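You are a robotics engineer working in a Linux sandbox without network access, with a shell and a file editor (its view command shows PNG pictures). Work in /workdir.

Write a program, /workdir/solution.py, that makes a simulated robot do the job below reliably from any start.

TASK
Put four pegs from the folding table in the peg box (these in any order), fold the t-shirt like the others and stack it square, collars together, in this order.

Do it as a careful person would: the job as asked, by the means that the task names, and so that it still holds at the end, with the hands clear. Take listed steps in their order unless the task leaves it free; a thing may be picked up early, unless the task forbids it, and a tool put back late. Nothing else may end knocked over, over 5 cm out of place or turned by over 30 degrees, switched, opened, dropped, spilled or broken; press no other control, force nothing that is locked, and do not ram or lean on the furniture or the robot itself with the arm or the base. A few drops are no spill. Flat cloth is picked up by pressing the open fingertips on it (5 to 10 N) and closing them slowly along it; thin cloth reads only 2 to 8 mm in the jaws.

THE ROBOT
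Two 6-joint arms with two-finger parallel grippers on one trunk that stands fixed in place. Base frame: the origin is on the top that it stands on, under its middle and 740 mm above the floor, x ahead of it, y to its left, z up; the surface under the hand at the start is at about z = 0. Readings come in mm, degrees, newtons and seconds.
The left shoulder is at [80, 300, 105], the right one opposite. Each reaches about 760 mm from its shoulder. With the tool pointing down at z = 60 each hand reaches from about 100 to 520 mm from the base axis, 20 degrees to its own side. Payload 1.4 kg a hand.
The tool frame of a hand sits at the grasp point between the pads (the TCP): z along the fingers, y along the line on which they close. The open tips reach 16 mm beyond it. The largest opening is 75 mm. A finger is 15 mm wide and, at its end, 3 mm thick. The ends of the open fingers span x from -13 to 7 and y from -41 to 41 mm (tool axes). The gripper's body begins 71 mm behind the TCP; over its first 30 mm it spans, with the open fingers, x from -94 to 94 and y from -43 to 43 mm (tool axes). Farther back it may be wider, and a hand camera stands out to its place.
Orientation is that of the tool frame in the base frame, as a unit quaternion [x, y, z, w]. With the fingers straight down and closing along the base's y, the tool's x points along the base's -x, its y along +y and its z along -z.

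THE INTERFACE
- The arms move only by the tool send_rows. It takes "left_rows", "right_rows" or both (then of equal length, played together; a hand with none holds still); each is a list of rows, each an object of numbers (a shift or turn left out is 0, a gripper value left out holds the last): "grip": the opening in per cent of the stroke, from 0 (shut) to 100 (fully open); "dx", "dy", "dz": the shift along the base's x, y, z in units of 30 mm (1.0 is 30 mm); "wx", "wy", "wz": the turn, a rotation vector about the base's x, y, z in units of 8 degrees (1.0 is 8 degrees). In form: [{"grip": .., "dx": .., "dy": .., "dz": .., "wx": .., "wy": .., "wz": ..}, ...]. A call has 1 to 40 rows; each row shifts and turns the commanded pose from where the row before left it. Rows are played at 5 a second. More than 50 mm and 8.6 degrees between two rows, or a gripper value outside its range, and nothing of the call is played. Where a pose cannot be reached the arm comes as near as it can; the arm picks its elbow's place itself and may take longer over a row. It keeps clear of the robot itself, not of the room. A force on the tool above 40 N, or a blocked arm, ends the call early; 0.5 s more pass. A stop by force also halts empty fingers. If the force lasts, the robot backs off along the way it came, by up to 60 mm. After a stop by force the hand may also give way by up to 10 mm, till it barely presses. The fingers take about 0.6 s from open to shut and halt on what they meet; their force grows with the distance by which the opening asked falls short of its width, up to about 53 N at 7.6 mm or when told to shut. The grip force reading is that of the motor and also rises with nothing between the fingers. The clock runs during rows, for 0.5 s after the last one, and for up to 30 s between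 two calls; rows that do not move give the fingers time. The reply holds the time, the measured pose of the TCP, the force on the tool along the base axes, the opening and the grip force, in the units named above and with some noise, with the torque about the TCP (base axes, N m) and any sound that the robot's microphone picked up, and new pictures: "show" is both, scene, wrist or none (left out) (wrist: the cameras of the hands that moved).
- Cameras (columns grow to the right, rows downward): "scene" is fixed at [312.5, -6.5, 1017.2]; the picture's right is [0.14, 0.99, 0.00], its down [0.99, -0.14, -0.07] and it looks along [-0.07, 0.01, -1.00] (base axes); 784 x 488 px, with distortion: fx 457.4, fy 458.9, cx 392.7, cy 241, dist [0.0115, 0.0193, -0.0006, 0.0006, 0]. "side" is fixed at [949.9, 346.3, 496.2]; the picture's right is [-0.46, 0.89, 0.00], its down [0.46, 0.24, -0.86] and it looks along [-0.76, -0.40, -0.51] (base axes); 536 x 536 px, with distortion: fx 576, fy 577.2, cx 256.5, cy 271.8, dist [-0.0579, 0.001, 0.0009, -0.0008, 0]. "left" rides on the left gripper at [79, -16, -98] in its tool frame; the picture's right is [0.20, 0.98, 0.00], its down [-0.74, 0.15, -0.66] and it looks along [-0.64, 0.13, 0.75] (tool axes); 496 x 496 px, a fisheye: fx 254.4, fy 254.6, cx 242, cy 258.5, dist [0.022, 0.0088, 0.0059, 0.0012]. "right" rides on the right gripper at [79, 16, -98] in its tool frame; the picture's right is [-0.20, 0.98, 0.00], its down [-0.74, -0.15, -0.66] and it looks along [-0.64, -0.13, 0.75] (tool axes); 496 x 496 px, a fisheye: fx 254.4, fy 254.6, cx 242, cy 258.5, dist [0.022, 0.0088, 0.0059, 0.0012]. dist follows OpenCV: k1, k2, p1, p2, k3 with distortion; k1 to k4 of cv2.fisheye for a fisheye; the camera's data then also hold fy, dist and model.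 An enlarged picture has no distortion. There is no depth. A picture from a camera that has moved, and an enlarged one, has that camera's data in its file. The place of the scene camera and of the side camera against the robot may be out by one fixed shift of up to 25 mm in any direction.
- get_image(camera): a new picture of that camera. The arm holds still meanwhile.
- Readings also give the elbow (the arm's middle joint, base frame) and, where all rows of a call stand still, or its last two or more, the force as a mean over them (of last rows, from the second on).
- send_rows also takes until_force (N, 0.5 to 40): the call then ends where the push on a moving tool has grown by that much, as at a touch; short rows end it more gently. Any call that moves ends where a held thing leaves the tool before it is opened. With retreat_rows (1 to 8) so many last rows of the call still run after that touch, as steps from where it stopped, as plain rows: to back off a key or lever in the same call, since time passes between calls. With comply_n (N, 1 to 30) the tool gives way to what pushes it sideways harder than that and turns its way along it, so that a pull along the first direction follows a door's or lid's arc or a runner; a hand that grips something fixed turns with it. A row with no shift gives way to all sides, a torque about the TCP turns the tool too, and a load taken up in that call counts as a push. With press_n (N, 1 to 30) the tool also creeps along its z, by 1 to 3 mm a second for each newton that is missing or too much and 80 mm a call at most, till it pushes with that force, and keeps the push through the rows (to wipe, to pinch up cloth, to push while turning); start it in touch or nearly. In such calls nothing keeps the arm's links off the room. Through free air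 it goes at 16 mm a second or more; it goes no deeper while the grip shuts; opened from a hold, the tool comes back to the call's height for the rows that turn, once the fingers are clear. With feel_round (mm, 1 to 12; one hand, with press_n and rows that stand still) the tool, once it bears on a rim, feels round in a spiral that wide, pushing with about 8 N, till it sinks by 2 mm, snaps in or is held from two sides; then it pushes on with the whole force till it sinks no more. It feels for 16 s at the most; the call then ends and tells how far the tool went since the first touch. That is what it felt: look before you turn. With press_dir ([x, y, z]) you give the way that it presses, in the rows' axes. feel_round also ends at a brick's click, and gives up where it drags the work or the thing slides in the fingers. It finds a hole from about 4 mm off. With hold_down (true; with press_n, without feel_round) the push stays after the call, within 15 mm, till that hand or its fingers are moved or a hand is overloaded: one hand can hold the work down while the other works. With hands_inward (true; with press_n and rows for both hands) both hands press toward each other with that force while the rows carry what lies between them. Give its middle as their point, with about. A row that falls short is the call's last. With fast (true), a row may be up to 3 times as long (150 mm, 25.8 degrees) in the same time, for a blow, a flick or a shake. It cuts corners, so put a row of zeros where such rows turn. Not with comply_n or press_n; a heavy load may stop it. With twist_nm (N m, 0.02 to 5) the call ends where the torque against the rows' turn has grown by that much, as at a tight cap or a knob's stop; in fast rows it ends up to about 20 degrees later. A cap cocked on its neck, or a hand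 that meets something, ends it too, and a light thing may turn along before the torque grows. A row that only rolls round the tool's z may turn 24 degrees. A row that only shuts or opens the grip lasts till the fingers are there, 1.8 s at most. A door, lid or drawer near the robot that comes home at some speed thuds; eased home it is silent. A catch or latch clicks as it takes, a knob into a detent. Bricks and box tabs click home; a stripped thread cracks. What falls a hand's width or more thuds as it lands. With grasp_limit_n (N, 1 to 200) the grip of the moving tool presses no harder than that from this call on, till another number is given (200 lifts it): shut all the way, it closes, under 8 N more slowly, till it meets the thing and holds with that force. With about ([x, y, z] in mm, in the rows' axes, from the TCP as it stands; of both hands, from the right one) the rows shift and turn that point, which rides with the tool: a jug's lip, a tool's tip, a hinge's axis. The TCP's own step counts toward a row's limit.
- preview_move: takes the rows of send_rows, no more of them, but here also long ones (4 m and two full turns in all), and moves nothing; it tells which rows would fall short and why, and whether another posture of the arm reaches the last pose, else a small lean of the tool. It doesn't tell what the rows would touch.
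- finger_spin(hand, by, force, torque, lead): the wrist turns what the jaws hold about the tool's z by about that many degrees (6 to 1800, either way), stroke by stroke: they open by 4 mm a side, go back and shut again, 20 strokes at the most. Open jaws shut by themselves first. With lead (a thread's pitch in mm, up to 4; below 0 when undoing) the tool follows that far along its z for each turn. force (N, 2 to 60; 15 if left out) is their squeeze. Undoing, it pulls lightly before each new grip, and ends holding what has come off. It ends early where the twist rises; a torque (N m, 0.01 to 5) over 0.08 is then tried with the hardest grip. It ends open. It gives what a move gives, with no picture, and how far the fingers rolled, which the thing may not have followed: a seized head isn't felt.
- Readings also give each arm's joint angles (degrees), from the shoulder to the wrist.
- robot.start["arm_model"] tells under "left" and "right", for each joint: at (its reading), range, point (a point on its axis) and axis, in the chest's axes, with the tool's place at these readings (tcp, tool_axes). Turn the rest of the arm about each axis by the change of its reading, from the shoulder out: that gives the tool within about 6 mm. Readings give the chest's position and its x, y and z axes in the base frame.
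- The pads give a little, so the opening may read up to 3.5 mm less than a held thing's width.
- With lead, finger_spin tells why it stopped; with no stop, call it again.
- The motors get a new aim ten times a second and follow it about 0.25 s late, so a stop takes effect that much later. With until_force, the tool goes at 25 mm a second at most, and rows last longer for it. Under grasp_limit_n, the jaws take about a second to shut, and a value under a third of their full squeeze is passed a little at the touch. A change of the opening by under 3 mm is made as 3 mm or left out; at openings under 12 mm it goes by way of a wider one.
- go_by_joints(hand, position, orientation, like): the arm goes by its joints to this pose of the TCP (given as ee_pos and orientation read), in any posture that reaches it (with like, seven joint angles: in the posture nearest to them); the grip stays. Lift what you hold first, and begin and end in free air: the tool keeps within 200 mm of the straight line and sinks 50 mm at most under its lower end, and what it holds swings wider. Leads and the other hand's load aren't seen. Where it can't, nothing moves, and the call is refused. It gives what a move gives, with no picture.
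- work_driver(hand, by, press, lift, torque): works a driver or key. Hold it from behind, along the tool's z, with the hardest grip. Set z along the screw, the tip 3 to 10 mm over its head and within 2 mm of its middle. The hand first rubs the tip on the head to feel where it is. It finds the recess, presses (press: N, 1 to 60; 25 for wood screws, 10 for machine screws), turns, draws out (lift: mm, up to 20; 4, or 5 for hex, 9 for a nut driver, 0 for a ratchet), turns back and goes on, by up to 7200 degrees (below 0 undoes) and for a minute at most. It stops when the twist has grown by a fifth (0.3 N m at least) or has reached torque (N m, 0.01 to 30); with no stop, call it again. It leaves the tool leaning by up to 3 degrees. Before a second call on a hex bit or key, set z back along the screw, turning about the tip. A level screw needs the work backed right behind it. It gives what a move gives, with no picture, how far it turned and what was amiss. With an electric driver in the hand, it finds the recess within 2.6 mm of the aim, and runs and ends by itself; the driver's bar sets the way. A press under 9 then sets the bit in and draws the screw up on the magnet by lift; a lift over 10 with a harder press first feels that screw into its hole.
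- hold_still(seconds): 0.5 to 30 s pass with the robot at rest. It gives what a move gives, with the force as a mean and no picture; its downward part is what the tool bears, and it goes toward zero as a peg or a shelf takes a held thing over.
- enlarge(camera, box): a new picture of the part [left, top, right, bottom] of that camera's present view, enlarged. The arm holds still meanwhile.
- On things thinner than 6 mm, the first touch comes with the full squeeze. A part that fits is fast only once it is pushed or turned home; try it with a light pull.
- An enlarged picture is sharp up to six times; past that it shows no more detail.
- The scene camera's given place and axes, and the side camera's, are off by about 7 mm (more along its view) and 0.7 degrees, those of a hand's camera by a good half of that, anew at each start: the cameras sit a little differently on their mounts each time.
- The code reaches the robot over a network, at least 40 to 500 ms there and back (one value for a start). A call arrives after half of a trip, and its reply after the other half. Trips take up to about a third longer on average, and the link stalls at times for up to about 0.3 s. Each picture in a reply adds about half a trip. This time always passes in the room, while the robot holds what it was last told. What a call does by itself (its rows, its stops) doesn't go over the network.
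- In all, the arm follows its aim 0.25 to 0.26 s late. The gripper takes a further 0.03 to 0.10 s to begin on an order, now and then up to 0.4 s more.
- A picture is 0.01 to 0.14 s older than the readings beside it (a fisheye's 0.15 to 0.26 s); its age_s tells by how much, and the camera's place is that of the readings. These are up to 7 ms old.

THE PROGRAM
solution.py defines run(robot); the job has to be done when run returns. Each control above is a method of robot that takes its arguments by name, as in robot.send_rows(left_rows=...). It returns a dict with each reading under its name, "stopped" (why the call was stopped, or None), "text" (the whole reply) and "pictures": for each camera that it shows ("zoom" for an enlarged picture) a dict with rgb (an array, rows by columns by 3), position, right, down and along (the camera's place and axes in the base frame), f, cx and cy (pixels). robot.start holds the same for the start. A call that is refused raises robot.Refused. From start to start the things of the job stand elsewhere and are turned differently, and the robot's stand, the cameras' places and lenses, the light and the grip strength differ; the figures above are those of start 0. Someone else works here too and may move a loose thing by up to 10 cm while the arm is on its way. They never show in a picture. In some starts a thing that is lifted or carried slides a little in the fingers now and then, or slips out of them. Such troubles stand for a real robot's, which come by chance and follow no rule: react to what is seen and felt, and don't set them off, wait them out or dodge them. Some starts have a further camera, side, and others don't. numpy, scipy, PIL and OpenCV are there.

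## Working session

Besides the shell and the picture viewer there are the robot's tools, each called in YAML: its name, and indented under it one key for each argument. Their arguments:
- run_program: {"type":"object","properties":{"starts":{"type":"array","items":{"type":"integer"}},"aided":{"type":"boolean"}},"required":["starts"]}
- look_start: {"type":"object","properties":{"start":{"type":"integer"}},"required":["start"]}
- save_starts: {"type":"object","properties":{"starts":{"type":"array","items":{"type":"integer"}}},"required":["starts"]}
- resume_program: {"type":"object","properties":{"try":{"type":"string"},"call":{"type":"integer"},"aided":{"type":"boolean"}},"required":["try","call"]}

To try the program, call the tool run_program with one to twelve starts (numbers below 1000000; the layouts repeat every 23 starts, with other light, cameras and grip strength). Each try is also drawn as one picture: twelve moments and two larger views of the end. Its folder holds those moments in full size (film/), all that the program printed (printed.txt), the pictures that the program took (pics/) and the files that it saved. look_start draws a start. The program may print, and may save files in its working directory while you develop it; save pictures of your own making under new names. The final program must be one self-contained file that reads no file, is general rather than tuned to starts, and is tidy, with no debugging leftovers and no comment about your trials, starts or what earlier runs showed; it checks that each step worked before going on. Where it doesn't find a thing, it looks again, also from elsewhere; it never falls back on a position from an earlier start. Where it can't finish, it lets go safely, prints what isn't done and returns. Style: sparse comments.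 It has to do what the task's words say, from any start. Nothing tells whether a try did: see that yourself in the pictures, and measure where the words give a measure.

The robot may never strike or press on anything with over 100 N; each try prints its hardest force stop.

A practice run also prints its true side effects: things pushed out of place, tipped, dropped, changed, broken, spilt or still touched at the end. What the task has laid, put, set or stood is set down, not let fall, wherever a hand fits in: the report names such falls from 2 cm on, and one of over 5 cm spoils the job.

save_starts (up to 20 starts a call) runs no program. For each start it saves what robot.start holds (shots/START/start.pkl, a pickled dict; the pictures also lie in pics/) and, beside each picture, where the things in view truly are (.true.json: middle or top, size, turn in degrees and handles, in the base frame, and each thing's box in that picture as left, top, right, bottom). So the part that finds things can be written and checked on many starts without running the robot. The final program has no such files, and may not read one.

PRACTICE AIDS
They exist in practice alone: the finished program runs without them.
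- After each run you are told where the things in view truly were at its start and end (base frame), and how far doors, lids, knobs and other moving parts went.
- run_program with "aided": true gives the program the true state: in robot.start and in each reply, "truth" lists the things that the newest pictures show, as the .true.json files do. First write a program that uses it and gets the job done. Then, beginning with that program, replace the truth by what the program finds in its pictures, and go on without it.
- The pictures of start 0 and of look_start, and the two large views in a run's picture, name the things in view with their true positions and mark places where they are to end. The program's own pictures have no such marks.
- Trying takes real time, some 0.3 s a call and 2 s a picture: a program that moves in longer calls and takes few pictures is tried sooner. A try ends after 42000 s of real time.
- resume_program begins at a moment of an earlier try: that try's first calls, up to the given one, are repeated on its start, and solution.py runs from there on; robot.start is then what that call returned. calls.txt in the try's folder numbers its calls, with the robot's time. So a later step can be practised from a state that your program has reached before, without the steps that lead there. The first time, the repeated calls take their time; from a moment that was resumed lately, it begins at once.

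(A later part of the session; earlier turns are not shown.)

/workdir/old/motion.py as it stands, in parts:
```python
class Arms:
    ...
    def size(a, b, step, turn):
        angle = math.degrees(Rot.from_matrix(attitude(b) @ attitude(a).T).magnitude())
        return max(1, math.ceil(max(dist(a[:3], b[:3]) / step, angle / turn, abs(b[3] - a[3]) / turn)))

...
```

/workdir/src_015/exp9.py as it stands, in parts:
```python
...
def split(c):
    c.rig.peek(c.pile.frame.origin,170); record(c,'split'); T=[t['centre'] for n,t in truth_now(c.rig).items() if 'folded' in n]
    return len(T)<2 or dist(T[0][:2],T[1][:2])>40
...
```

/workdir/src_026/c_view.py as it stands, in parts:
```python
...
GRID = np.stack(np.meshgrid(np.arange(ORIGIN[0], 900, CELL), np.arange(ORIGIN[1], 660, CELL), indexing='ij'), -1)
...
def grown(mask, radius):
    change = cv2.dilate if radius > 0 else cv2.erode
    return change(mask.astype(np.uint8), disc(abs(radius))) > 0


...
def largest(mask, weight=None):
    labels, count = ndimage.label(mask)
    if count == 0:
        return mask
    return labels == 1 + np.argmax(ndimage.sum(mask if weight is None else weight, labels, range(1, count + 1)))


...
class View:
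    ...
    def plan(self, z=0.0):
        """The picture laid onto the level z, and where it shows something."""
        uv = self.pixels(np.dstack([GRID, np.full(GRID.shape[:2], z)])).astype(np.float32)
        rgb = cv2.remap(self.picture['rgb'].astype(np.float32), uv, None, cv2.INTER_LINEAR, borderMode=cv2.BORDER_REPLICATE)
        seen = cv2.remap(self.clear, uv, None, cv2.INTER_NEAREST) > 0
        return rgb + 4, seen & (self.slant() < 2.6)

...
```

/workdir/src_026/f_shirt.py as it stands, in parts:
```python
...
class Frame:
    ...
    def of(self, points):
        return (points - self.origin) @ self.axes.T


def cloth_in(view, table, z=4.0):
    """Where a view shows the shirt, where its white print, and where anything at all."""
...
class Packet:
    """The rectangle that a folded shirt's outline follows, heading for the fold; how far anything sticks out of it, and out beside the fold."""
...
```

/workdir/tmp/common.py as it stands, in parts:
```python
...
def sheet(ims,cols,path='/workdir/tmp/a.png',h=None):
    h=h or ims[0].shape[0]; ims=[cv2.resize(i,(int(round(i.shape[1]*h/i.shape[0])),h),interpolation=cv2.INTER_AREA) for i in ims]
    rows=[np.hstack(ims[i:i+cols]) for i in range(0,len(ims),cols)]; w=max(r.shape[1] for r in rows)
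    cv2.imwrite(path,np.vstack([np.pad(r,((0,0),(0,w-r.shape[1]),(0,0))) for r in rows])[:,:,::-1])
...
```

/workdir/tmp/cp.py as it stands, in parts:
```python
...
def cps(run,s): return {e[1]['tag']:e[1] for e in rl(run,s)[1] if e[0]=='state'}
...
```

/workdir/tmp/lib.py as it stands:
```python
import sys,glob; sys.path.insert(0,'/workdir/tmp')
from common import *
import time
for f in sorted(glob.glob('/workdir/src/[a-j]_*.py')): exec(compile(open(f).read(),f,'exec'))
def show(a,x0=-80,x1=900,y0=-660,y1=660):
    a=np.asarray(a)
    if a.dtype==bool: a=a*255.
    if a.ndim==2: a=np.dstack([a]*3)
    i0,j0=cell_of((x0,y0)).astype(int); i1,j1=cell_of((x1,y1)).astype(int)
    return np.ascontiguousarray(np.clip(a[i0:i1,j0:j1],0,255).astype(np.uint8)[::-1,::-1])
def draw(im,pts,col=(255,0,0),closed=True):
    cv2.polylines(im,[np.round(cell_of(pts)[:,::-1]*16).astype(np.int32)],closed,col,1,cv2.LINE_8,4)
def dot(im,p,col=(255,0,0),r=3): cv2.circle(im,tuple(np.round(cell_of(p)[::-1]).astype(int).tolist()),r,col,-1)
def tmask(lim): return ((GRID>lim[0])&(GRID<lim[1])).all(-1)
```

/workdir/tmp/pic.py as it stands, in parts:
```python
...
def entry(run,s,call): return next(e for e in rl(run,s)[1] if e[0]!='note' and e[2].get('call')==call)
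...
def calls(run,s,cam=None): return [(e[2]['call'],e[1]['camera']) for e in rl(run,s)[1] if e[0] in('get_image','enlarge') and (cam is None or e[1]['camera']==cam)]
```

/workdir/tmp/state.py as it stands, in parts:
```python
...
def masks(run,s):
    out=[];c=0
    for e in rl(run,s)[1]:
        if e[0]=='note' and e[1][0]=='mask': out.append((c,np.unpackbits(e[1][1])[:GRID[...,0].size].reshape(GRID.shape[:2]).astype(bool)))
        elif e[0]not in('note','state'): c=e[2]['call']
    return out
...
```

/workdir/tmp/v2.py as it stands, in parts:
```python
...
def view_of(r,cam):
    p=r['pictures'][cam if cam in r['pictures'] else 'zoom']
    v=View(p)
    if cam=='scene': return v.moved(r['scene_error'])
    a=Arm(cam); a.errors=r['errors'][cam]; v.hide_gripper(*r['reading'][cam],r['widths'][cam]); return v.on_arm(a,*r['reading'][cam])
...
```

View /workdir/runs/026_start221/film.png

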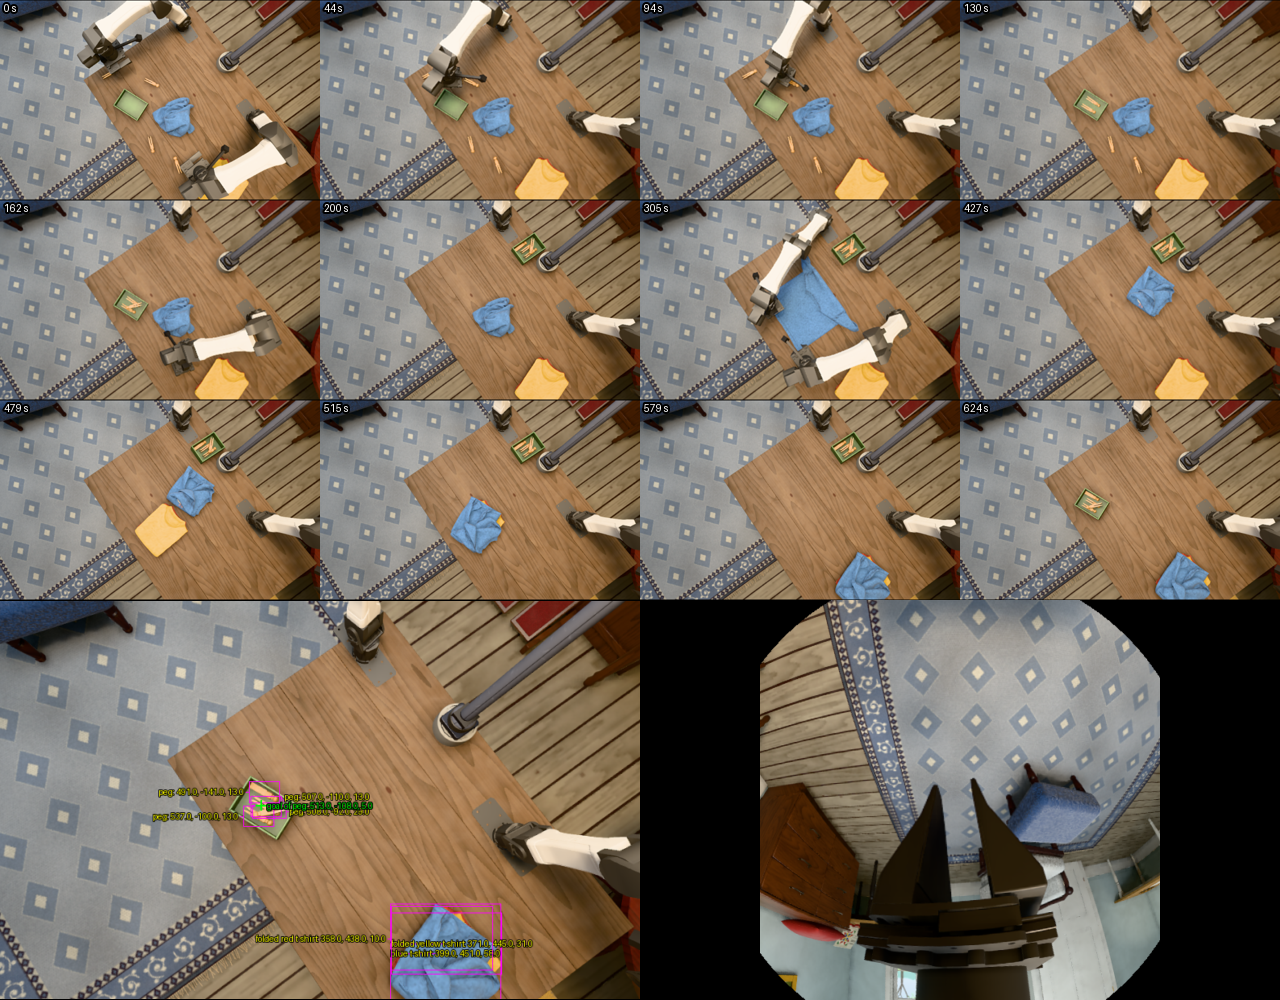

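```bash
cd /workdir; cat tmp/pic.py; cat tmp/cp.py 2>/dev/null | head -30; cat tmp/v25g.py; cat tmp/state.py; ls runs/026_start221/film | head -20
```

```text
from lib import *
from v2 import view_of
import functools
@functools.lru_cache(4)
def rl(run,s): return runlog(run,s)
def entry(run,s,call): return next(e for e in rl(run,s)[1] if e[0]!='note' and e[2].get('call')==call)
def raw(run,s,call):
    e=entry(run,s,call); return label(next(iter(e[2]['pictures'].values()))['rgb'],f'{s}:{call}')
def top(run,s,call,box=(110,620,-280,280),z=4,res=1.0):
    e=entry(run,s,call); v=view_of(e[2],e[1]['camera']); X,Y=np.meshgrid(np.arange(box[1],box[0],-res),np.arange(box[3],box[2],-res),indexing='ij')
    im=cv2.remap(v.picture['rgb'],v.pixels(np.dstack([X,Y,X*0+z])).astype(np.float32),None,cv2.INTER_CUBIC)
    for t in e[2].get('truth') or []:
        if t['name']=='blue t-shirt':
            for p,c in zip(t['own_corners']+[t['neck']],((255,255,0),(255,160,0),(0,255,0),(0,255,255),(255,0,255))):
                q=(int((box[3]-p[1])/res),int((box[1]-p[0])/res)); cv2.circle(im,q,3,c,-1); cv2.putText(im,str(int(p[2])),(q[0]+5,q[1]),0,.4,c,1)
    return label(im,f'{s}:{call}')
def calls(run,s,cam=None): return [(e[2]['call'],e[1]['camera']) for e in rl(run,s)[1] if e[0] in('get_image','enlarge') and (cam is None or e[1]['camera']==cam)]
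from pic import *
def cps(run,s): return {e[1]['tag']:e[1] for e in rl(run,s)[1] if e[0]=='state'}
def after(run,s,call,n=1): return [c for c,cam in calls(run,s) if c>call][:n]
from state import *
import sys
run=sys.argv[1]; ims=[]; n=int(sys.argv[2])
for s in map(int,sys.argv[3:]):
    cams=dict(calls(run,s)); ms=masks(run,s); cs={}
    for k,m in ms: cs[max(c for c in cams if c<=k and cams[c]=='scene')]=m
    row=[]
    for c,m in list(cs.items())[-n:]:
        box=(40,680,-320,320); res=2.5; im=top(run,s,c,box,4,res); q=outline(m); cv2.polylines(im,[(np.c_[box[3]-q[:,1],box[1]-q[:,0]]/res).astype(np.int32)],True,(255,0,0),1); row.append(im)
    ims+=row+[row[0]*0]*(n-len(row))
sheet(ims,n)
from cp import *
import lib
class _Robot:
    class Refused(Exception): pass
def states(run,s,tag): return [e[1] for e in rl(run,s)[1] if e[0]=='state' and e[1]['tag']==tag]
def masks(run,s):
    out=[];c=0
    for e in rl(run,s)[1]:
        if e[0]=='note' and e[1][0]=='mask': out.append((c,np.unpackbits(e[1][1])[:GRID[...,0].size].reshape(GRID.shape[:2]).astype(bool)))
        elif e[0]not in('note','state'): c=e[2]['call']
    return out
def restore(run,s,st):
    lib.note=lambda *a:None
    r=_Robot(); r.start=rl(run,s)[0]; rig=Rig(r); rig.scene_error=st['scene_error']
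    for h in HANDS: rig.arms[h].errors=st['errors'][h]
    rig.aim=dict(st['aim']); rig.sent=dict(st['sent']); rig.can_follow=lambda p:True
    b=Bench(rig); b.limits=st['limits']; b.table=tmask(b.limits); b.pile=st['pile']; b.box=st['box']; b.box_home=st['box_home']
    c=Stacker.__new__(Stacker); c.bench,c.rig=b,rig; c.frame=c.laid=Frame(*st['frame']); c.stage,c.held=st['stage'],st['held']; c.misses=0; c.print_shows=False
    c.size=np.array(b.pile[2:])+(3,2); c.patience=2; c.pile=Pile(b); c.pile.home=Frame(*st['home']); c.pile.rest=Frame(*st['rest'])
    return c
00_0s.png
01_44s.png
02_94s.png
03_130s.png
04_162s.png
05_200s.png
06_305s.png
07_427s.png
08_479s.png
09_515s.png
10_579s.png
11_624s.png
```

```bash
cd /workdir; cat > tmp/v26a.py <<'E'
from state import *
import sys
run=sys.argv[1]; ims=[]
for s in map(int,sys.argv[2:]):
    C=cps(run,s); sc=[c for c,cam in calls(run,s) if cam=='scene']; L=rl(run,s)[1]
    def last(k): return [c for c in sc if c<=k][-1]
    row=[top(run,s,last(C['spread']['call']),(60,660,-300,300),4,2.4)]
    k=last(C['packet']['call']); m=[m for c,m in masks(run,s) if c<=C['packet']['call']][-1]; c=GRID[m].mean(0)
    row.append(top(run,s,k,(c[0]-150,c[0]+150,c[1]-150,c[1]+150),12,1.2))
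    n=0
    for e in L:
        if e[0] not in('note','state'): n=e[2]['call']
        if e[0]=='note' and e[1][0]=='on pile':
            m=[m for c,m in masks(run,s) if c<=n][-1]; c=GRID[m].mean(0)
            row.append(top(run,s,last(n),(c[0]-150,c[0]+150,c[1]-150,c[1]+150),52,1.2)); break
    ims+=row
sheet(ims,6)
E
python3 tmp/v26a.py 026 207 225 210 212 213 214 217 220 221 205 206 211; ls -la tmp/a.png; grep -h "^stage\|^hem\|^open\|^strip\|^left folded\|^packet\|^lay \|^lobe" runs/026_start221/log.txt | cut -c1-160
```

```text
-rw-r--r-- 1 agent agent 3457344 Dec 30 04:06 tmp/a.png
stage heap False
lobe [340.0, 178.0] 27.36
stage line False
lay 467.04 0 435
stage diagonal False
hem [24.65, [483.0, -50.0], -207.23, 310.39]
lay 462.59 0 435
stage sleeves False
hem [2.82, [534.0, 2.0], -181.45, 316.1]
lay 291.77 25 525
stage hem False
open [6.6, 13.1, -2.7] [118.6, 6.0] -1.18
hem [8.51, [124.0, -4.0], 0.75, 304.03]
lay 283.26 25 525
stage hem False
open [5.5, -1.2, -2.4] [153.9, -2.5] 1.49
left folded [[149.6, 5.5], 0.46] [-12.5, -7.0, -7.5, -4.0, 1.5]
strip [[585.5, 9.3], 1.62] 440.89 [80.0, 84.3, 82.6, 84.9, 87.2] [-80.4, -80.1, -81.7, -83.4, -88.9]
packet [[233.2, 17.0], 15.73] [202.5, 186.5] 13.11 13.39 0.96 [4.2, -4.3, 0.6]
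packet [[233.2, 17.0], 15.73] [202.5, 186.5] 13.11 13.39 0.96 [4.2, -4.3, 0.6]
packet [[233.2, 17.1], 15.61] [202.6, 186.6] 12.99 13.21 0.96 [3.9, -4.2, 0.8]
packet [[471.1, 55.5], 21.26] [218.7, 199.9] 10.88 27.77 0.9 [-0.9, -1.4, 2.2]
packet [[376.2, 447.1], 15.48] [220.0, 204.6] 10.12 21.2 0.89 [-1.6, -1.0, 3.7]
```

View /workdir/tmp/a.png

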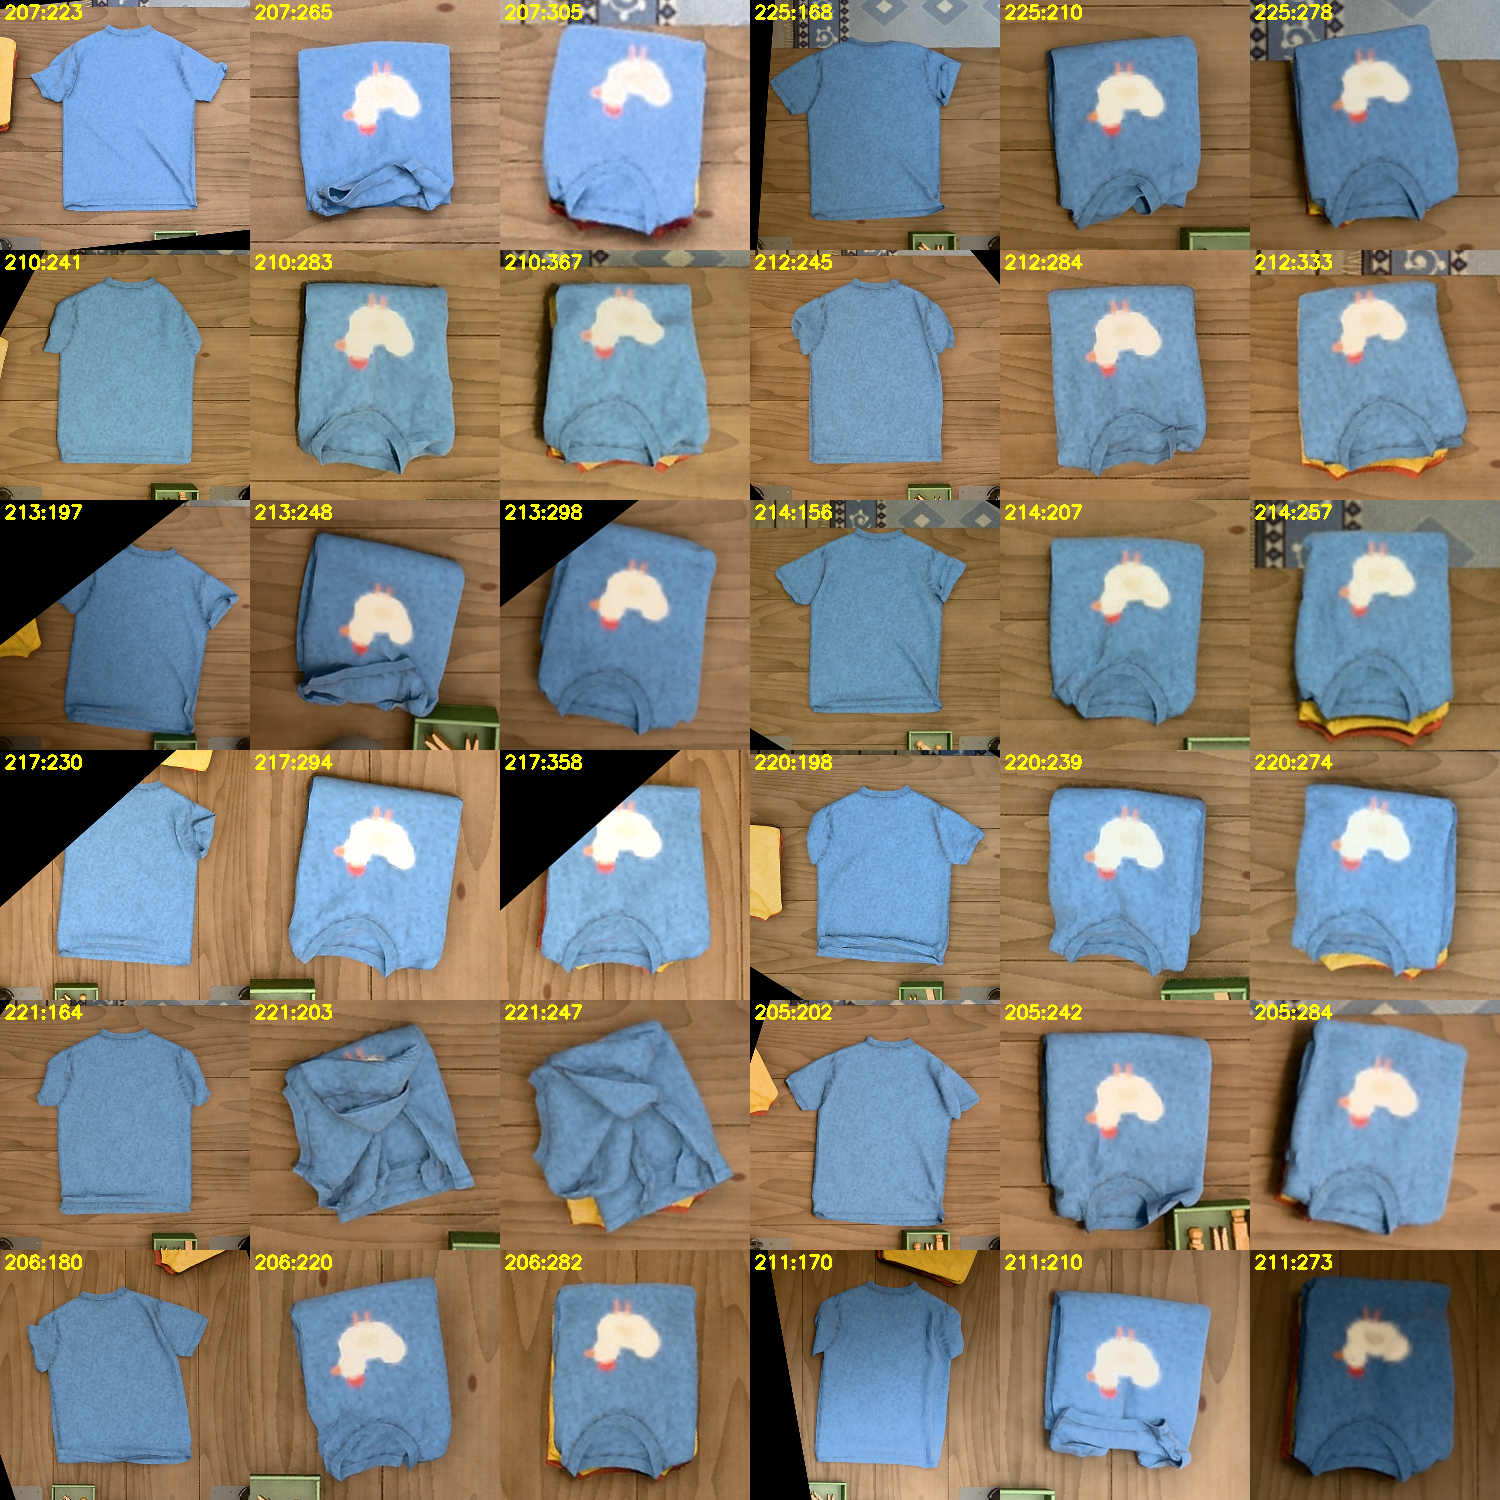

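```bash
cd /workdir; awk '/^strip/,/^CHECKPOINT packet/' runs/026_start221/log.txt | cut -c1-260; echo; awk '/^strip/,/^CHECKPOINT packet/' runs/026_start214/log.txt | grep -v preview | cut -c1-260
```

```text
strip [[585.5, 9.3], 1.62] 440.89 [80.0, 84.3, 82.6, 84.9, 87.2] [-80.4, -80.1, -81.7, -83.4, -88.9]
expect the sides are not folded straight -6.96
try 50.48 [25.19, 25.29]
  #195 t=None +12s preview_move   every row is in reach
pinch {'left': [547.7, 85.5, 16.5, -43.4, 26.2, -24.7], 'right': [551.8, -69.0, 16.5, 46.6, 24.7, 26.2]}
  #196 t=412.9 +14s send_rows 13 l[546, 76, 77] w35.5 F[-10, 4, -2] r[550, -70, 69] w35.3 F[-2, 0, -1]
  #197 t=414.8 +54s send_rows 6 l[553, 79, 19] w35.5 F[-2, 1, 4] r[556, -64, 14] w35.3 F[0, 0, 2]
lacking 0 {'left': 0.0, 'right': 1.2} {'left': [5.2, -6.8, 2.9], 'right': [4.2, 5.2, -2.2]}
  #198 t=417.0 +136s send_rows 5 l[552, 71, 19] w3.6 F[2, 0, 4] r[552, -54, 14] w0.5 F[3, -1, 3]
  #199 t=421.7 +256s send_rows 20 l[170, 61, 37] w3.6 F[-1, 0, 5] r[172, -66, 35] w0.5 F[0, -1, 1]
turned {'left': [2.5, -2.9, 4.5], 'right': [0.4, 2.5, 2.5]}
  #200 t=423.6 +141s send_rows 6 l[142, 63, 83] w25.7 F[1, 0, -5] r[146, -67, 87] w25.7 F[0, 1, -4]
  #201 t=None +14s preview_move   every row is in reach
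  #202 t=427.3 +21s send_rows 14 l[112, 585, 197] w25.7 F[0, -2, -2] r[112, -584, 201] w25.7 F[-1, 1, 0]
  #203 t=None +4s enlarge scene  1.28 times; it has an f, cx and cy of its own
mask
packet [[233.2, 17.0], 15.73] [202.5, 186.5] 13.11 13.39 0.96 [4.2, -4.3, 0.6]
expect the collar is not folded over straight -1.61
CHECKPOINT packet 203 8861

strip [[584.4, -7.4], -1.47] 440.98 [79.4, 82.9, 86.5, 86.0, 89.5] [-80.7, -85.1, -87.8, -88.3, -88.8]
expect the sides are not folded straight -19.41
try 54.97 [21.67, 25.2]
pinch {'left': [550.8, 69.8, 16.9, -46.5, 20.7, -21.7], 'right': [547.7, -83.7, 16.5, 43.5, 26.1, 24.8]}
  #199 t=388.5 +17s send_rows 16 l[552, 73, 71] w34.8 F[-11, 5, -2] r[547, -82, 74] w34.8 F[2, 0, 1]
  #200 t=390.4 +72s send_rows 6 l[558, 70, 17] w34.8 F[3, -2, 6] r[552, -80, 17] w34.8 F[-3, -2, 4]
lacking 0 {'left': 0.0, 'right': 0.0} {'left': [7.3, 0.2, 0.3], 'right': [4.0, 4.0, 1.0]}
  #201 t=392.5 +155s send_rows 5 l[553, 61, 18] w2.9 F[3, -1, 4] r[549, -70, 17] w2.4 F[2, 0, 3]
  #202 t=397.2 +327s send_rows 20 l[182, 69, 38] w2.9 F[1, 0, 3] r[175, -59, 39] w2.4 F[0, -1, 2]
turned {'left': [2.7, 0.3, 5.1], 'right': [-0.2, 4.1, 6.9]}
  #203 t=399.1 +145s send_rows 6 l[155, 72, 87] w25.9 F[0, 0, -3] r[150, -62, 86] w26.4 F[0, -2, -3]
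  #205 t=402.7 +70s send_rows 13 l[112, 594, 202] w25.9 F[0, -2, -2]
  #206 t=406.2 +14s send_rows 14 r[111, -588, 200] w26.4 F[-2, 3, -4]
  #207 t=None +3s enlarge scene  1.14 times; it has an f, cx and cy of its own
mask
packet [[236.2, -4.0], -1.56] [216.5, 180.7] 2.97 0.0 0.95 [0.5, 2.0, -2.5]
expect the collar is not folded over straight -15.0
CHECKPOINT packet 207 8395
```

```bash
cd /workdir; cat > tmp/v26b.py <<'E'
from state import *
import sys,re,glob
run=sys.argv[1]; ims=[]
for s in map(int,sys.argv[2:]):
    C=cps(run,s); cs=calls(run,s); L=rl(run,s)[1]
    k,m=masks(run,s)[-1]; c=GRID[m].mean(0)
    ks=[q for q,cam in cs if C['final']['call']-8<=q<=k]
    best=sorted(ks,key=lambda q:-view_of(entry(run,s,q)[2],entry(run,s,q)[1]['camera']).plan(52)[1][grown(m,20)].mean()-0.001*q)[:2]
    for q in (best+best)[:2]: ims.append(top(run,s,q,(c[0]-165,c[0]+165,c[1]-165,c[1]+165),52,1.1))
sheet(ims,5*1+1)
E
python3 tmp/v26b.py 026 210 212 213 214 217 220 205 206 211
```

```text
(no output)
```

View /workdir/tmp/a.png

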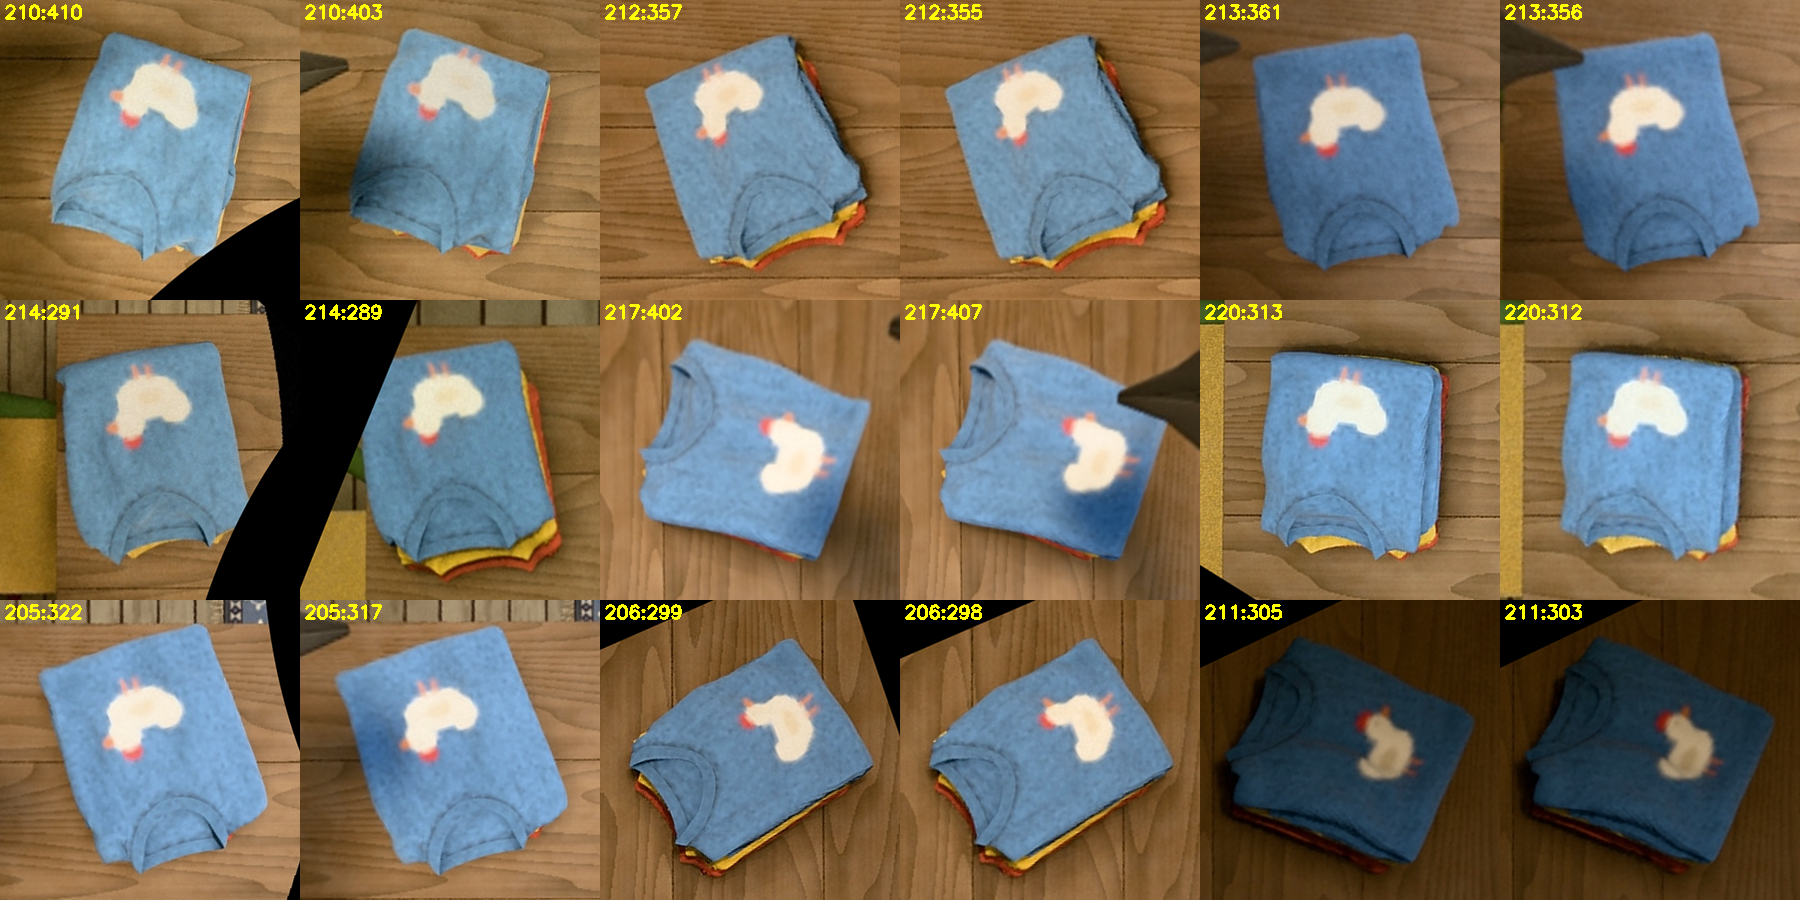

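```bash
cd /workdir; cat > tmp/v26c.py <<'E'
import glob,re,collections,numpy as np
W=[]
for f in sorted(glob.glob('/workdir/runs/0[12]*_start*/log.txt')):
    L=open(f).read().split('\n')
    for i,l in enumerate(L):
        if l.startswith('lacking') and i+1<len(L):
            for h,w in re.findall(r' ([lr])\[[^\]]*\] w(-?[\d.]+)',L[i+1]):
                nxt=[x for x in L[i+2:i+8] if x.startswith('  #') and 'send_rows' in x][:1]
                w2=re.findall(r' '+h+r'\[[^\]]*\] w(-?[\d.]+)',nxt[0]) if nxt else []
                W.append((float(w),f.split('/')[-2],re.findall(r'#(\d+)',L[i+1])[:1],h,w2))
a=np.array([w[0] for w in W]); print(len(a)); 
print(sorted(collections.Counter(a[a<2.6].round(1).tolist()).items()))
for w in sorted(W):
    if 0.15<w[0]<1.6: print(w)
E
python3 tmp/v26c.py; grep -n "def width" -A4 src/b_rig.py; cat src/b_rig.py | sed -n 1,250p
```

```text
1798
[(0.0, 48), (0.2, 1), (0.4, 1), (0.5, 1), (0.8, 1), (0.9, 2), (1.1, 2), (1.3, 2), (1.4, 1), (1.5, 3), (1.6, 5), (1.7, 4), (1.8, 13), (1.9, 12), (2.0, 25), (2.1, 12), (2.2, 41), (2.3, 30), (2.4, 39), (2.5, 44)]
(0.2, '021_start135', ['169'], 'r', ['46.9'])
(0.4, '019_start98', ['327'], 'r', ['40.3'])
(0.5, '026_start221', ['198'], 'r', ['0.5'])
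(0.8, '017_start46', ['297'], 'l', ['0.8'])
(0.9, '021_start130', ['224'], 'r', ['0.9'])
(0.9, '021_start135', ['171'], 'r', ['0.0'])
(1.1, '021_start120', ['220'], 'l', ['0.0'])
(1.1, '026_start217', ['129'], 'r', ['0.4'])
(1.3, '010_start4', ['184'], 'l', ['1.3'])
(1.3, '024_start181', ['316'], 'l', ['1.1'])
(1.4, '025_start193', ['206'], 'r', ['1.4'])
(1.5, '019_start93', ['278'], 'r', ['1.5'])
(1.5, '021_start134', ['181'], 'r', ['1.5'])
(1.5, '021_start137', ['171'], 'r', ['0.0'])
31:    def width(self, hand):
32-        return float(self.last[hand + '_width'])
33-
34-    def sync(self, hand, pose=None):
35-        self.sent[hand] = pose or self.reading(hand)


SHORTFALL = re.compile(r'(left|right) hand out of reach.*?row (\d+).*?short by ([\d.]+) mm and ([\d.]+) degrees')


class Rig:
    """Plays paths of true waypoints as rows and keeps track of the commanded poses."""

    def __init__(self, robot):
        self.robot = robot
        self.last = robot.start
        self.arms = {hand: Arm(hand) for hand in HANDS}
        self.aim, self.sent = {}, {}
        self.scene_error, self.grain = np.zeros(6), None
        self.homes = {hand: self.reading(hand) for hand in HANDS}
        for hand in HANDS:
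            self.sync(hand)

    def call(self, name, **args):
        reply = getattr(self.robot, name)(**args)
        if 'left_ee_pos' in reply:
            self.last = reply
        return reply

    def reading(self, hand):
        return np.array(self.last[hand + '_ee_pos'], float), Rot.from_quat(self.last[hand + '_orientation']).as_matrix()

    def pos(self, hand):
        return self.arms[hand].true_pose(*self.reading(hand))[0]

    def width(self, hand):
        return float(self.last[hand + '_width'])

    def sync(self, hand, pose=None):
        self.sent[hand] = pose or self.reading(hand)
        self.aim[hand] = self.arms[hand].describe(*self.arms[hand].true_pose(*self.sent[hand]))

    def here(self, hand, z=None, shift=(0.0, 0.0)):
        w = self.aim[hand]
        return waypoint(w[:2] + shift, w[2] if z is None else z, w[3], w[4:])

    def track(self, paths, speeds):
        """Cuts paths with equally many waypoints into rows; also tells the row at which each leg begins."""
        knots = {h: [self.aim[h]] + [self.arms[h].within(w) for w in np.atleast_2d(p)] for h, p in paths.items()}
        track = {h: [k[0]] for h, k in knots.items()}
        lead, begins = next(iter(paths)), []
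        for i, speed in enumerate(np.broadcast_to(speeds, len(knots[lead]) - 1)):
            begins.append(len(track[lead]) - 1)
            limit = (135.0, 23.0) if speed > 230 else (47.0, 8.0)
            count = max(self.steps(k[i], k[i + 1], speed / 5, min(limit[1], max(8.0, speed / 22))) for k in knots.values())
            for j in range(1, count + 1):
                goal = {h: self.arms[h].within(k[i] + (k[i + 1] - k[i]) * j / count, 1.5) for h, k in knots.items()}
                parts = max(self.steps(track[h][-1], goal[h], *limit) for h in knots)
                for h in knots:
                    track[h] += list(np.linspace(track[h][-1], goal[h], parts + 1)[1:])
        return {h: t[1:] for h, t in track.items()}, begins

    @staticmethod
    def steps(a, b, length, angle):
        turn = max(np.linalg.norm(turn_between(attitude(a), attitude(b))), abs(b[3] - a[3]))
        return max(1, math.ceil(max(dist(a[:3], b[:3]) / length, turn / angle)))

    def rows(self, hand, poses):
        rows = []
        for (p, R), (q, S) in zip([self.sent[hand]] + poses, poses):
            values = np.r_[(q - p) / 30, turn_between(R, S) / 8]
            rows.append(dict(zip(('dx', 'dy', 'dz', 'wx', 'wy', 'wz'), map(float, values))))
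        return rows

    def move(self, paths, speed=230.0, opening=None, rest=0, **options):
        """Follows the paths; speed and opening (mm) may be given per leg. Returns whether all rows ran."""
        track, begins = self.track(paths, speed)
        orders = {row: w for row, w in zip(begins, opening if isinstance(opening, list) else [opening]) if w is not None}
        return self.play({h: t + t[-1:] * rest for h, t in track.items()}, orders, **options)

    def play(self, track, orders, **options):
        """Sends a track of waypoints, with openings at some of them. A few millimetres that the robot refuses are done without."""
        poses = {h: [self.arms[h].order(w) for w in t] for h, t in track.items()}
        rows = {h: self.rows(h, p) for h, p in poses.items()}
        for hand, (i, opening) in itertools.product(rows, orders.items()):
            rows[hand][i]['grip'] = float(np.clip(opening / 0.75, 0, 100))
        sizes = np.array([[math.hypot(r['dx'], r['dy'], r['dz']) * 30 / 49.8, math.hypot(r['wx'], r['wy'], r['wz']) * 8 / 8.55]
                          for hand_rows in rows.values() for r in hand_rows])
        if sizes.max() > 1:
            options['fast'] = True
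        played, count, forgone, lag = 0, len(sizes) // len(rows), 0, {hand: np.zeros(3) for hand in rows}
        while played < count:
            reply = self.call('send_rows', **{h + '_rows': r[played:played + 40] for h, r in rows.items()}, **options)
            shortfalls = SHORTFALL.findall(reply['text'])
            played = min(count, played + min((int(row) for _, row, _, _ in shortfalls), default=40))
            for hand, _, length, angle in shortfalls:
                lag[hand] += float(length) * unit([rows[hand][played - 1][axis] for axis in ('dx', 'dy', 'dz')])
                forgone += float(length) + 5 * float(angle)
            if reply.get('stopped') or forgone > 18 or reply['text'].count('out of reach') > len(shortfalls):
                for hand in rows:
                    self.sync(hand)
                return False
        for hand in rows:
            self.aim[hand], self.sent[hand] = track[hand][-1], poses[hand][-1]
            if lag[hand].any():
                self.sync(hand, (self.sent[hand][0] - lag[hand], self.sent[hand][1]))
        return True

    def jaws(self, hand, opening, **options):
        return self.move({hand: self.here(hand)}, opening=opening, **options)

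    def ways(self, goals, height=150.0, low=85.0):
        """(tight, legs) of plans for going to the goals, the best first: high or low, wide or drawn in, together or in turn."""
        routes = {hand: [] if hand in goals else [(0, None, self.arms[hand].sweep(self.aim[hand]))] for hand in HANDS}
        for drawn_in, z in itertools.product((False, True), (height, low)):
            for hand, goal in goals.items():
                arm = self.arms[hand]
                path = arm.route(self.aim[hand], goal, z, drawn_in) + [goal]
                swept = arm.sweep([self.aim[hand]] + path)
                routes[hand].append((40 * (z < height) + 30 * drawn_in + 4 * max(0, 6 - arm.room(swept)) ** 2, path, swept))
            found = []
            for both in itertools.product(*routes.values()):
                costs, paths, swept = (dict(zip(HANDS, values)) for values in zip(*both))
                plans = [([{h: paths[h] for h in goals}], gaps_between(*swept.values()))]
                for one, other in itertools.permutations(goals, 2):
                    gaps = np.r_[gaps_between(swept[one], swept[other][0]), gaps_between(swept[one][-1], swept[other])]
                    plans.append(([{one: paths[one]}, {other: paths[other]}], gaps))
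                found += [(np.sum(np.maximum(36 - gaps, 0) ** 2) + 40 * len(legs) + sum(costs.values()), gaps.min() < 55, legs)
                          for legs, gaps in plans]
            found.sort(key=lambda option: option[0])
            if found[0][0] < 100:
                break
        beginnings = {}
        for _, tight, legs in found:
            beginnings.setdefault(tuple(map(id, legs[0].values())), (tight, legs))
        return list(beginnings.values())

    def passable(self, legs):
        """Whether the robot lets the arms take these legs, one after the other, from where they are."""
        track = {hand: [] for leg in legs for hand in leg}
        for leg in legs:
            count = len(next(iter(leg.values())))
            for hand, path in track.items():
                path += list(leg.get(hand, (path[-1:] or [self.aim[hand]]) * count))
        rows = {h + '_rows': self.rows(h, [self.arms[h].order(self.arms[h].within(w)) for w in t]) for h, t in track.items()}
        try:
            return 'fall short' not in self.call('preview_move', **rows)['text']
        except self.robot.Refused:
            return False

    def untangle(self):
        """Where the arms are close together, one of them takes the short step that parts them best. Returns whether one did."""
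        spheres = {hand: self.arms[hand].spheres(self.arms[hand].within(self.aim[hand])) for hand in HANDS}
        crowded, steps = crowding(*spheres.values()), []
        if gaps_between(*spheres.values()) > 50:
            return False
        for hand, arm in self.arms.items():
            here = self.aim[hand]
            shifts = [(0, 0)] + [55 * way(arm.radial(here) + turn) for turn in range(0, 360, 45)]
            for shift, rise, spin, lean in itertools.product(shifts, (0, 50), (0, 25, -25), (1, 0.5)):
                w = arm.within(waypoint(here[:2] + shift, here[2] + rise, here[3] + spin, lean * here[4:]))
                swept = arm.sweep([here, w])[1:]
                if arm.room(swept) > min(0, arm.room(spheres[hand])):
                    steps.append((np.mean([crowding(balls, spheres[OTHER[hand]]) for balls in swept]), {hand: [w]}))
        steps = [step for rating, step in sorted(steps, key=lambda option: option[0]) if rating < crowded]
        step = next((step for step in steps[:60:4] if self.passable([step])), None)
        note('untangle', gaps_between(*spheres.values()), step)  # dev
        if step:
            self.move(step, speed=150)
        return bool(step)

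    def travel(self, goals, height=150.0, **options):
        """Goes over everything on the table to the goals."""
        attempt = 0
        for _ in range(12):
            plans = self.ways(goals, height, 85.0 if attempt < 2 else 65.0)
            legs = next((legs for tight, legs in plans[attempt // 3:][:10] if not (tight or attempt) or self.passable(legs)), None)
            if legs is None and self.untangle():
                continue
            if all(self.move(paths, speed=430, **options) for paths in legs or plans[attempt % len(plans)][1]):
                return True
            attempt += 1
            if attempt == 5:
                break
        return False

    def park(self, hands=HANDS):
        goals = {h: waypoint((112, 590 * SIDE[h]), 200, 80 * SIDE[h]) for h in hands}
        goals = {h: w for h, w in goals.items() if dist(self.aim[h][:3], w[:3]) > 25}
        if goals:
            self.travel(goals, rest=1)
        for hand in goals:
            if dist(self.reading(hand)[0], self.sent[hand][0]) > 5:
                self.sync(hand)

    def put_down(self):
        """Lowers whatever a hand still holds, and lets go of it."""
        for hand in HANDS:
            self.sync(hand)
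            if 0.4 < self.width(hand) < 20:
                self.move({hand: self.here(hand, 18)}, speed=100, until_force=12)
                self.move({hand: [self.here(hand), self.here(hand, 120)]}, speed=100, opening=[30, None])

    def can_follow(self, paths):
        """Whether the arms, with an idle one parked, take these waypoints without meeting the robot or the chair."""
        self.park([hand for hand in HANDS if hand not in paths])
        if any(self.arms[h].chair_room(self.arms[h].sweep(path)) < 0 for h, path in paths.items()):
            return False
        return self.passable(self.ways({h: path[0] for h, path in paths.items()})[0][1] + [paths])

    def scene_view(self, region=None):
        """A picture of the scene camera, enlarged to a region's corners where those are given."""
        picture = self.robot.start['pictures']['scene']
        if region is not None:
            pixels = View(picture).moved(self.scene_error).pixels(np.c_[region, np.zeros(len(region))])
            size = np.array(picture['rgb'].shape[1::-1]) - 1
            box = np.r_[np.clip(pixels.min(0), 0, size - 80), np.clip(pixels.max(0), 80, size)]
            picture = self.call('enlarge', camera='scene', box=[int(v) for v in box])['pictures']['zoom']
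        else:
            picture = self.call('get_image', camera='scene')['pictures']['scene']
        return View(picture).moved(self.scene_error)

    def wrist_view(self, hand):
        picture = self.call('get_image', camera=hand)['pictures'][hand]
        view = View(picture)
        view.hide_gripper(*self.reading(hand), self.width(hand))
        return view.on_arm(self.arms[hand], *self.reading(hand))

    def peek(self, point, radius, hands=HANDS):
        """A wrist picture of a round patch of the table, from as straight above as an arm can manage."""
        ring = np.array([at(point + radius * way(a), 20) for a in range(0, 360, 30)])
        options = []
        for hand in hands:
            arm, picture = self.arms[hand], self.robot.start['pictures'][hand]
            p, R = self.homes[hand]
            lens = View(picture)
            lens.hide_gripper(p, R, 0)
            az = arm.radial(point)
            for back, z, roll in itertools.product(range(-120, 281, 50), (160, 230, 300), (0, 45, -45, 90, -90)):
                w = arm.fitted(waypoint(point - back * way(az), z, az + roll))
                if w is None or arm.span(point) - back < 210 or dist(w[:2], (0, 0)) < 200:
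                    continue
                if arm.off_fence(w) < 260 and arm.chair_room(arm.sweep(w)) < 20:
                    continue
                turn = attitude(w) @ R.T
                view = View(picture, w[:3] + turn @ (lens.place - p), turn @ lens.axes)
                u, v = np.clip(view.pixels(ring), 0, len(lens.clear) - 1).astype(int).T
                missed = np.mean((lens.clear[v, u] == 0) | (np.minimum(u, v) < 8) | (np.maximum(u, v) > len(lens.clear) - 9))
                options.append((np.sum((ring - view.place) ** 2, 1).max() / view.place[2] ** 1.5 * (1 + 12 * missed), hand, w))
        if not options:
            return None
        _, hand, w = min(options, key=lambda option: option[0])
        self.park([OTHER[hand]])
        self.travel({hand: w}, opening=0, rest=1)
        return anchored(self.wrist_view(hand), *self.grain)
```

```bash
cd /workdir; cat > tmp/v26d.py <<'E'
from state import *
import sys,glob,lib
lib.note=lambda *a:None
for run in sys.argv[1:]:
  for d in sorted(glob.glob(f'/workdir/runs/{run}_start*')):
    s=int(d.split('start')[-1])
    try: L=rl(run,s)[1]
    except Exception as e: continue
    C=cps(run,s)
    if 'heap' not in C: continue
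    table=tmask(C['heap']['limits']); ms=masks(run,s); cs=calls(run,s); n=0; out=[]; last=None
    for e in L:
        if e[0] not in('note','state'): n=e[2]['call']
        if e[0]=='note' and (e[1][0]=='on pile' or e[1][0]=='expect' and 'collar' in e[1][1]):
            z=48 if e[1][0]=='on pile' else 8
            k,m=[(c,m) for c,m in ms if c<=n][-1]; sc=max(c for c,cam in cs if c<=k and cam=='scene')
            sc0=[c for c,cam in cs if cam=='scene' and c<sc]
            qs=[c for c,cam in cs if sc<=c<=k]
            if sc0 and sc-sc0[-1]==1: qs=[sc-1]+qs
            white,known=np.zeros((2,*m.shape),bool)
            for q in qs:
                en=entry(run,s,q); _,pale,seen=cloth_in(view_of(en[2],en[1]['camera']),table,z); seen=grown(seen,-4); white|=pale&seen&~known; known|=seen
            p=Packet(m,0 if len(out)<2 else float(C['heap']['home'][1])); w=largest(white&m)
            out.append(f"{z}:{(white&m).sum():4d} {w.sum():4d} {np.round(p.frame.of(GRID[w].mean(0))-(p.size[0]/2,0)).astype(int).tolist() if w.any() else None}")
    print(run,s,' | '.join(out))
E
python3 tmp/v26d.py 024 025 026 2>&1 | cut -c1-170; grep -h "^place \|^touch\|^box " runs/026_start210/log.txt | head -16 | cut -c1-120; grep -n "force" runs/026_start210/log.txt | cut -c1-250
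```

```text
024 160 8: 943  943 [-68, -16] | 48: 893  893 [-59, -14] | 48: 477  432 [-62, -24]
024 161 8: 867  867 [-72, 6] | 48: 900  900 [-65, 8] | 48: 934  934 [-64, 11]
024 164 8:1086 1078 [-70, -2] | 48: 982  982 [-59, -2] | 48: 834  713 [-52, 21]
024 167 8:1084 1084 [-67, -5] | 48: 960  960 [-59, -7] | 48:1005 1005 [-59, -4]
024 168 8: 952  947 [-80, 2] | 48: 922  922 [-76, 3]
024 171 8:1041 1041 [-66, 2] | 48: 775  415 [-39, 21] | 48:1055 1055 [-59, 17]
024 174 8:1065 1065 [-69, -10] | 48:1012 1012 [-53, -7] | 48: 122   27 [-60, 52]
024 175 8:1141 1141 [-83, -7] | 48:1029 1029 [-64, 3] | 48: 631  442 [-66, -9]
024 179 8: 971  971 [-59, -14] | 48:1006 1006 [-44, -9] | 48: 130   92 [-38, 23]
024 181 8: 937  937 [-67, -6]
024 182 8:1012 1012 [-78, -8] | 48: 996  996 [-70, -4] | 48:1011 1011 [-70, -4]
025 185 8: 886  886 [-72, -17] | 48: 868  868 [-59, -15] | 48: 928  928 [-63, -11]
025 186 8: 999  999 [-71, -3] | 48: 990  990 [-59, -4] | 48:1005 1004 [-63, 2]
025 188 
025 192 8: 998  998 [-80, -6]
025 193 8: 905  905 [-60, 5] | 48: 879  879 [-44, 1] | 48: 951  951 [-39, 0]
025 195 
025 196 8: 971  971 [-74, -6] | 48: 923  923 [-66, -3] | 48: 963  963 [-69, 4]
025 199 8: 976  976 [-70, -5] | 48: 933  898 [-53, 0] | 48: 983  967 [-40, 0]
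025 200 8: 975  975 [-65, 5] | 48: 919  919 [-51, 11] | 48: 990  990 [-53, 13]
025 201 8: 963  963 [-69, 1] | 48: 928  928 [-63, 5] | 48: 856  856 [-64, 10]
025 203 8:1106 1106 [-71, -2] | 48: 882  707 [-59, 5] | 48: 377  365 [-63, 21]
025 204 8:1020 1020 [-70, -8] | 48:1032 1032 [-61, -6] | 48:1065 1065 [-63, -2]
026 205 8:1055 1055 [-79, -1] | 48: 985  985 [-79, -3] | 48: 834  518 [-74, 15]
026 206 8:1016 1016 [-71, 2] | 48: 964  964 [-63, 0] | 48: 903  903 [-61, 4]
026 207 8: 919  919 [-67, -10] | 48: 923  923 [-62, -8]
026 210 8:1076 1076 [-57, -2] | 48: 992  992 [-46, 1] | 48: 814  415 [-50, -9]
026 211 8: 949  949 [-82, 0] | 48: 938  938 [-76, 3] | 48: 747  725 [-76, 17]
026 212 8:1025 1025 [-59, 0] | 48: 974  974 [-45, -1] | 48: 923  923 [-42, 3]
026 213 8: 992  992 [-89, -4] | 48:1023 1023 [-81, -3] | 48:1050 1050 [-77, 1]
026 214 8: 991  991 [-58, -8] | 48:1004 1004 [-51, -4] | 48:1019 1019 [-53, -2]
026 217 8:1001 1001 [-69, 1] | 48:1033 1033 [-64, 4] | 48: 302  177 [-75, -13]
026 220 8: 996  996 [-66, 0] | 48: 995  995 [-55, 8] | 48:1088 1088 [-57, 11]
026 221 8:   8    8 [-23, -20] | 48:   0    0 None | 48:   0    0 None
026 225 8: 998  998 [-69, -4] | 48: 996  996 [-61, -5]
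touch [0.5, 3.9, 0.7]
box [[2.4, 2.2], 1.27]
place 14.9 4.41
touch [0.6, 2.1, 1.3]
box [[2.0, 2.1], 0.53]
place 14.9 8.22
touch [-0.4, -1.2, 1.6]
box [[4.4, 3.7], 1.25]
place 15.1 10.48
touch [-0.2, -0.5, -5.6]
place 15.1 3.52
touch [-1.9, 3.4, -0.7]
box [[2.9, 4.0], 1.05]
place 15.1 -2.3
box [[532.4, -314.8], 118.41] [[532.4, -314.8], 118.41]
box [[31.7, -111.3], 179.06] [[31.7, -111.3], 179.06]
457:  #295 t=658.8 +13s send_rows 9 l[292, 360, 20] w0.0 F[0, -4, -1] stopped in row 9 (left hand): the force on the tool passed its limit at 40 N (the readings are from after the stop); the commanded pose is now the measured one
595:  #379 t=806.0 +44s send_rows 12 r[451, 116, 18] w0.0 F[11, 7, 4] stopped in row 12 (right hand): the force on the tool passed its limit at 40 N (the readings are from after the stop); the commanded pose is now the measured one
```

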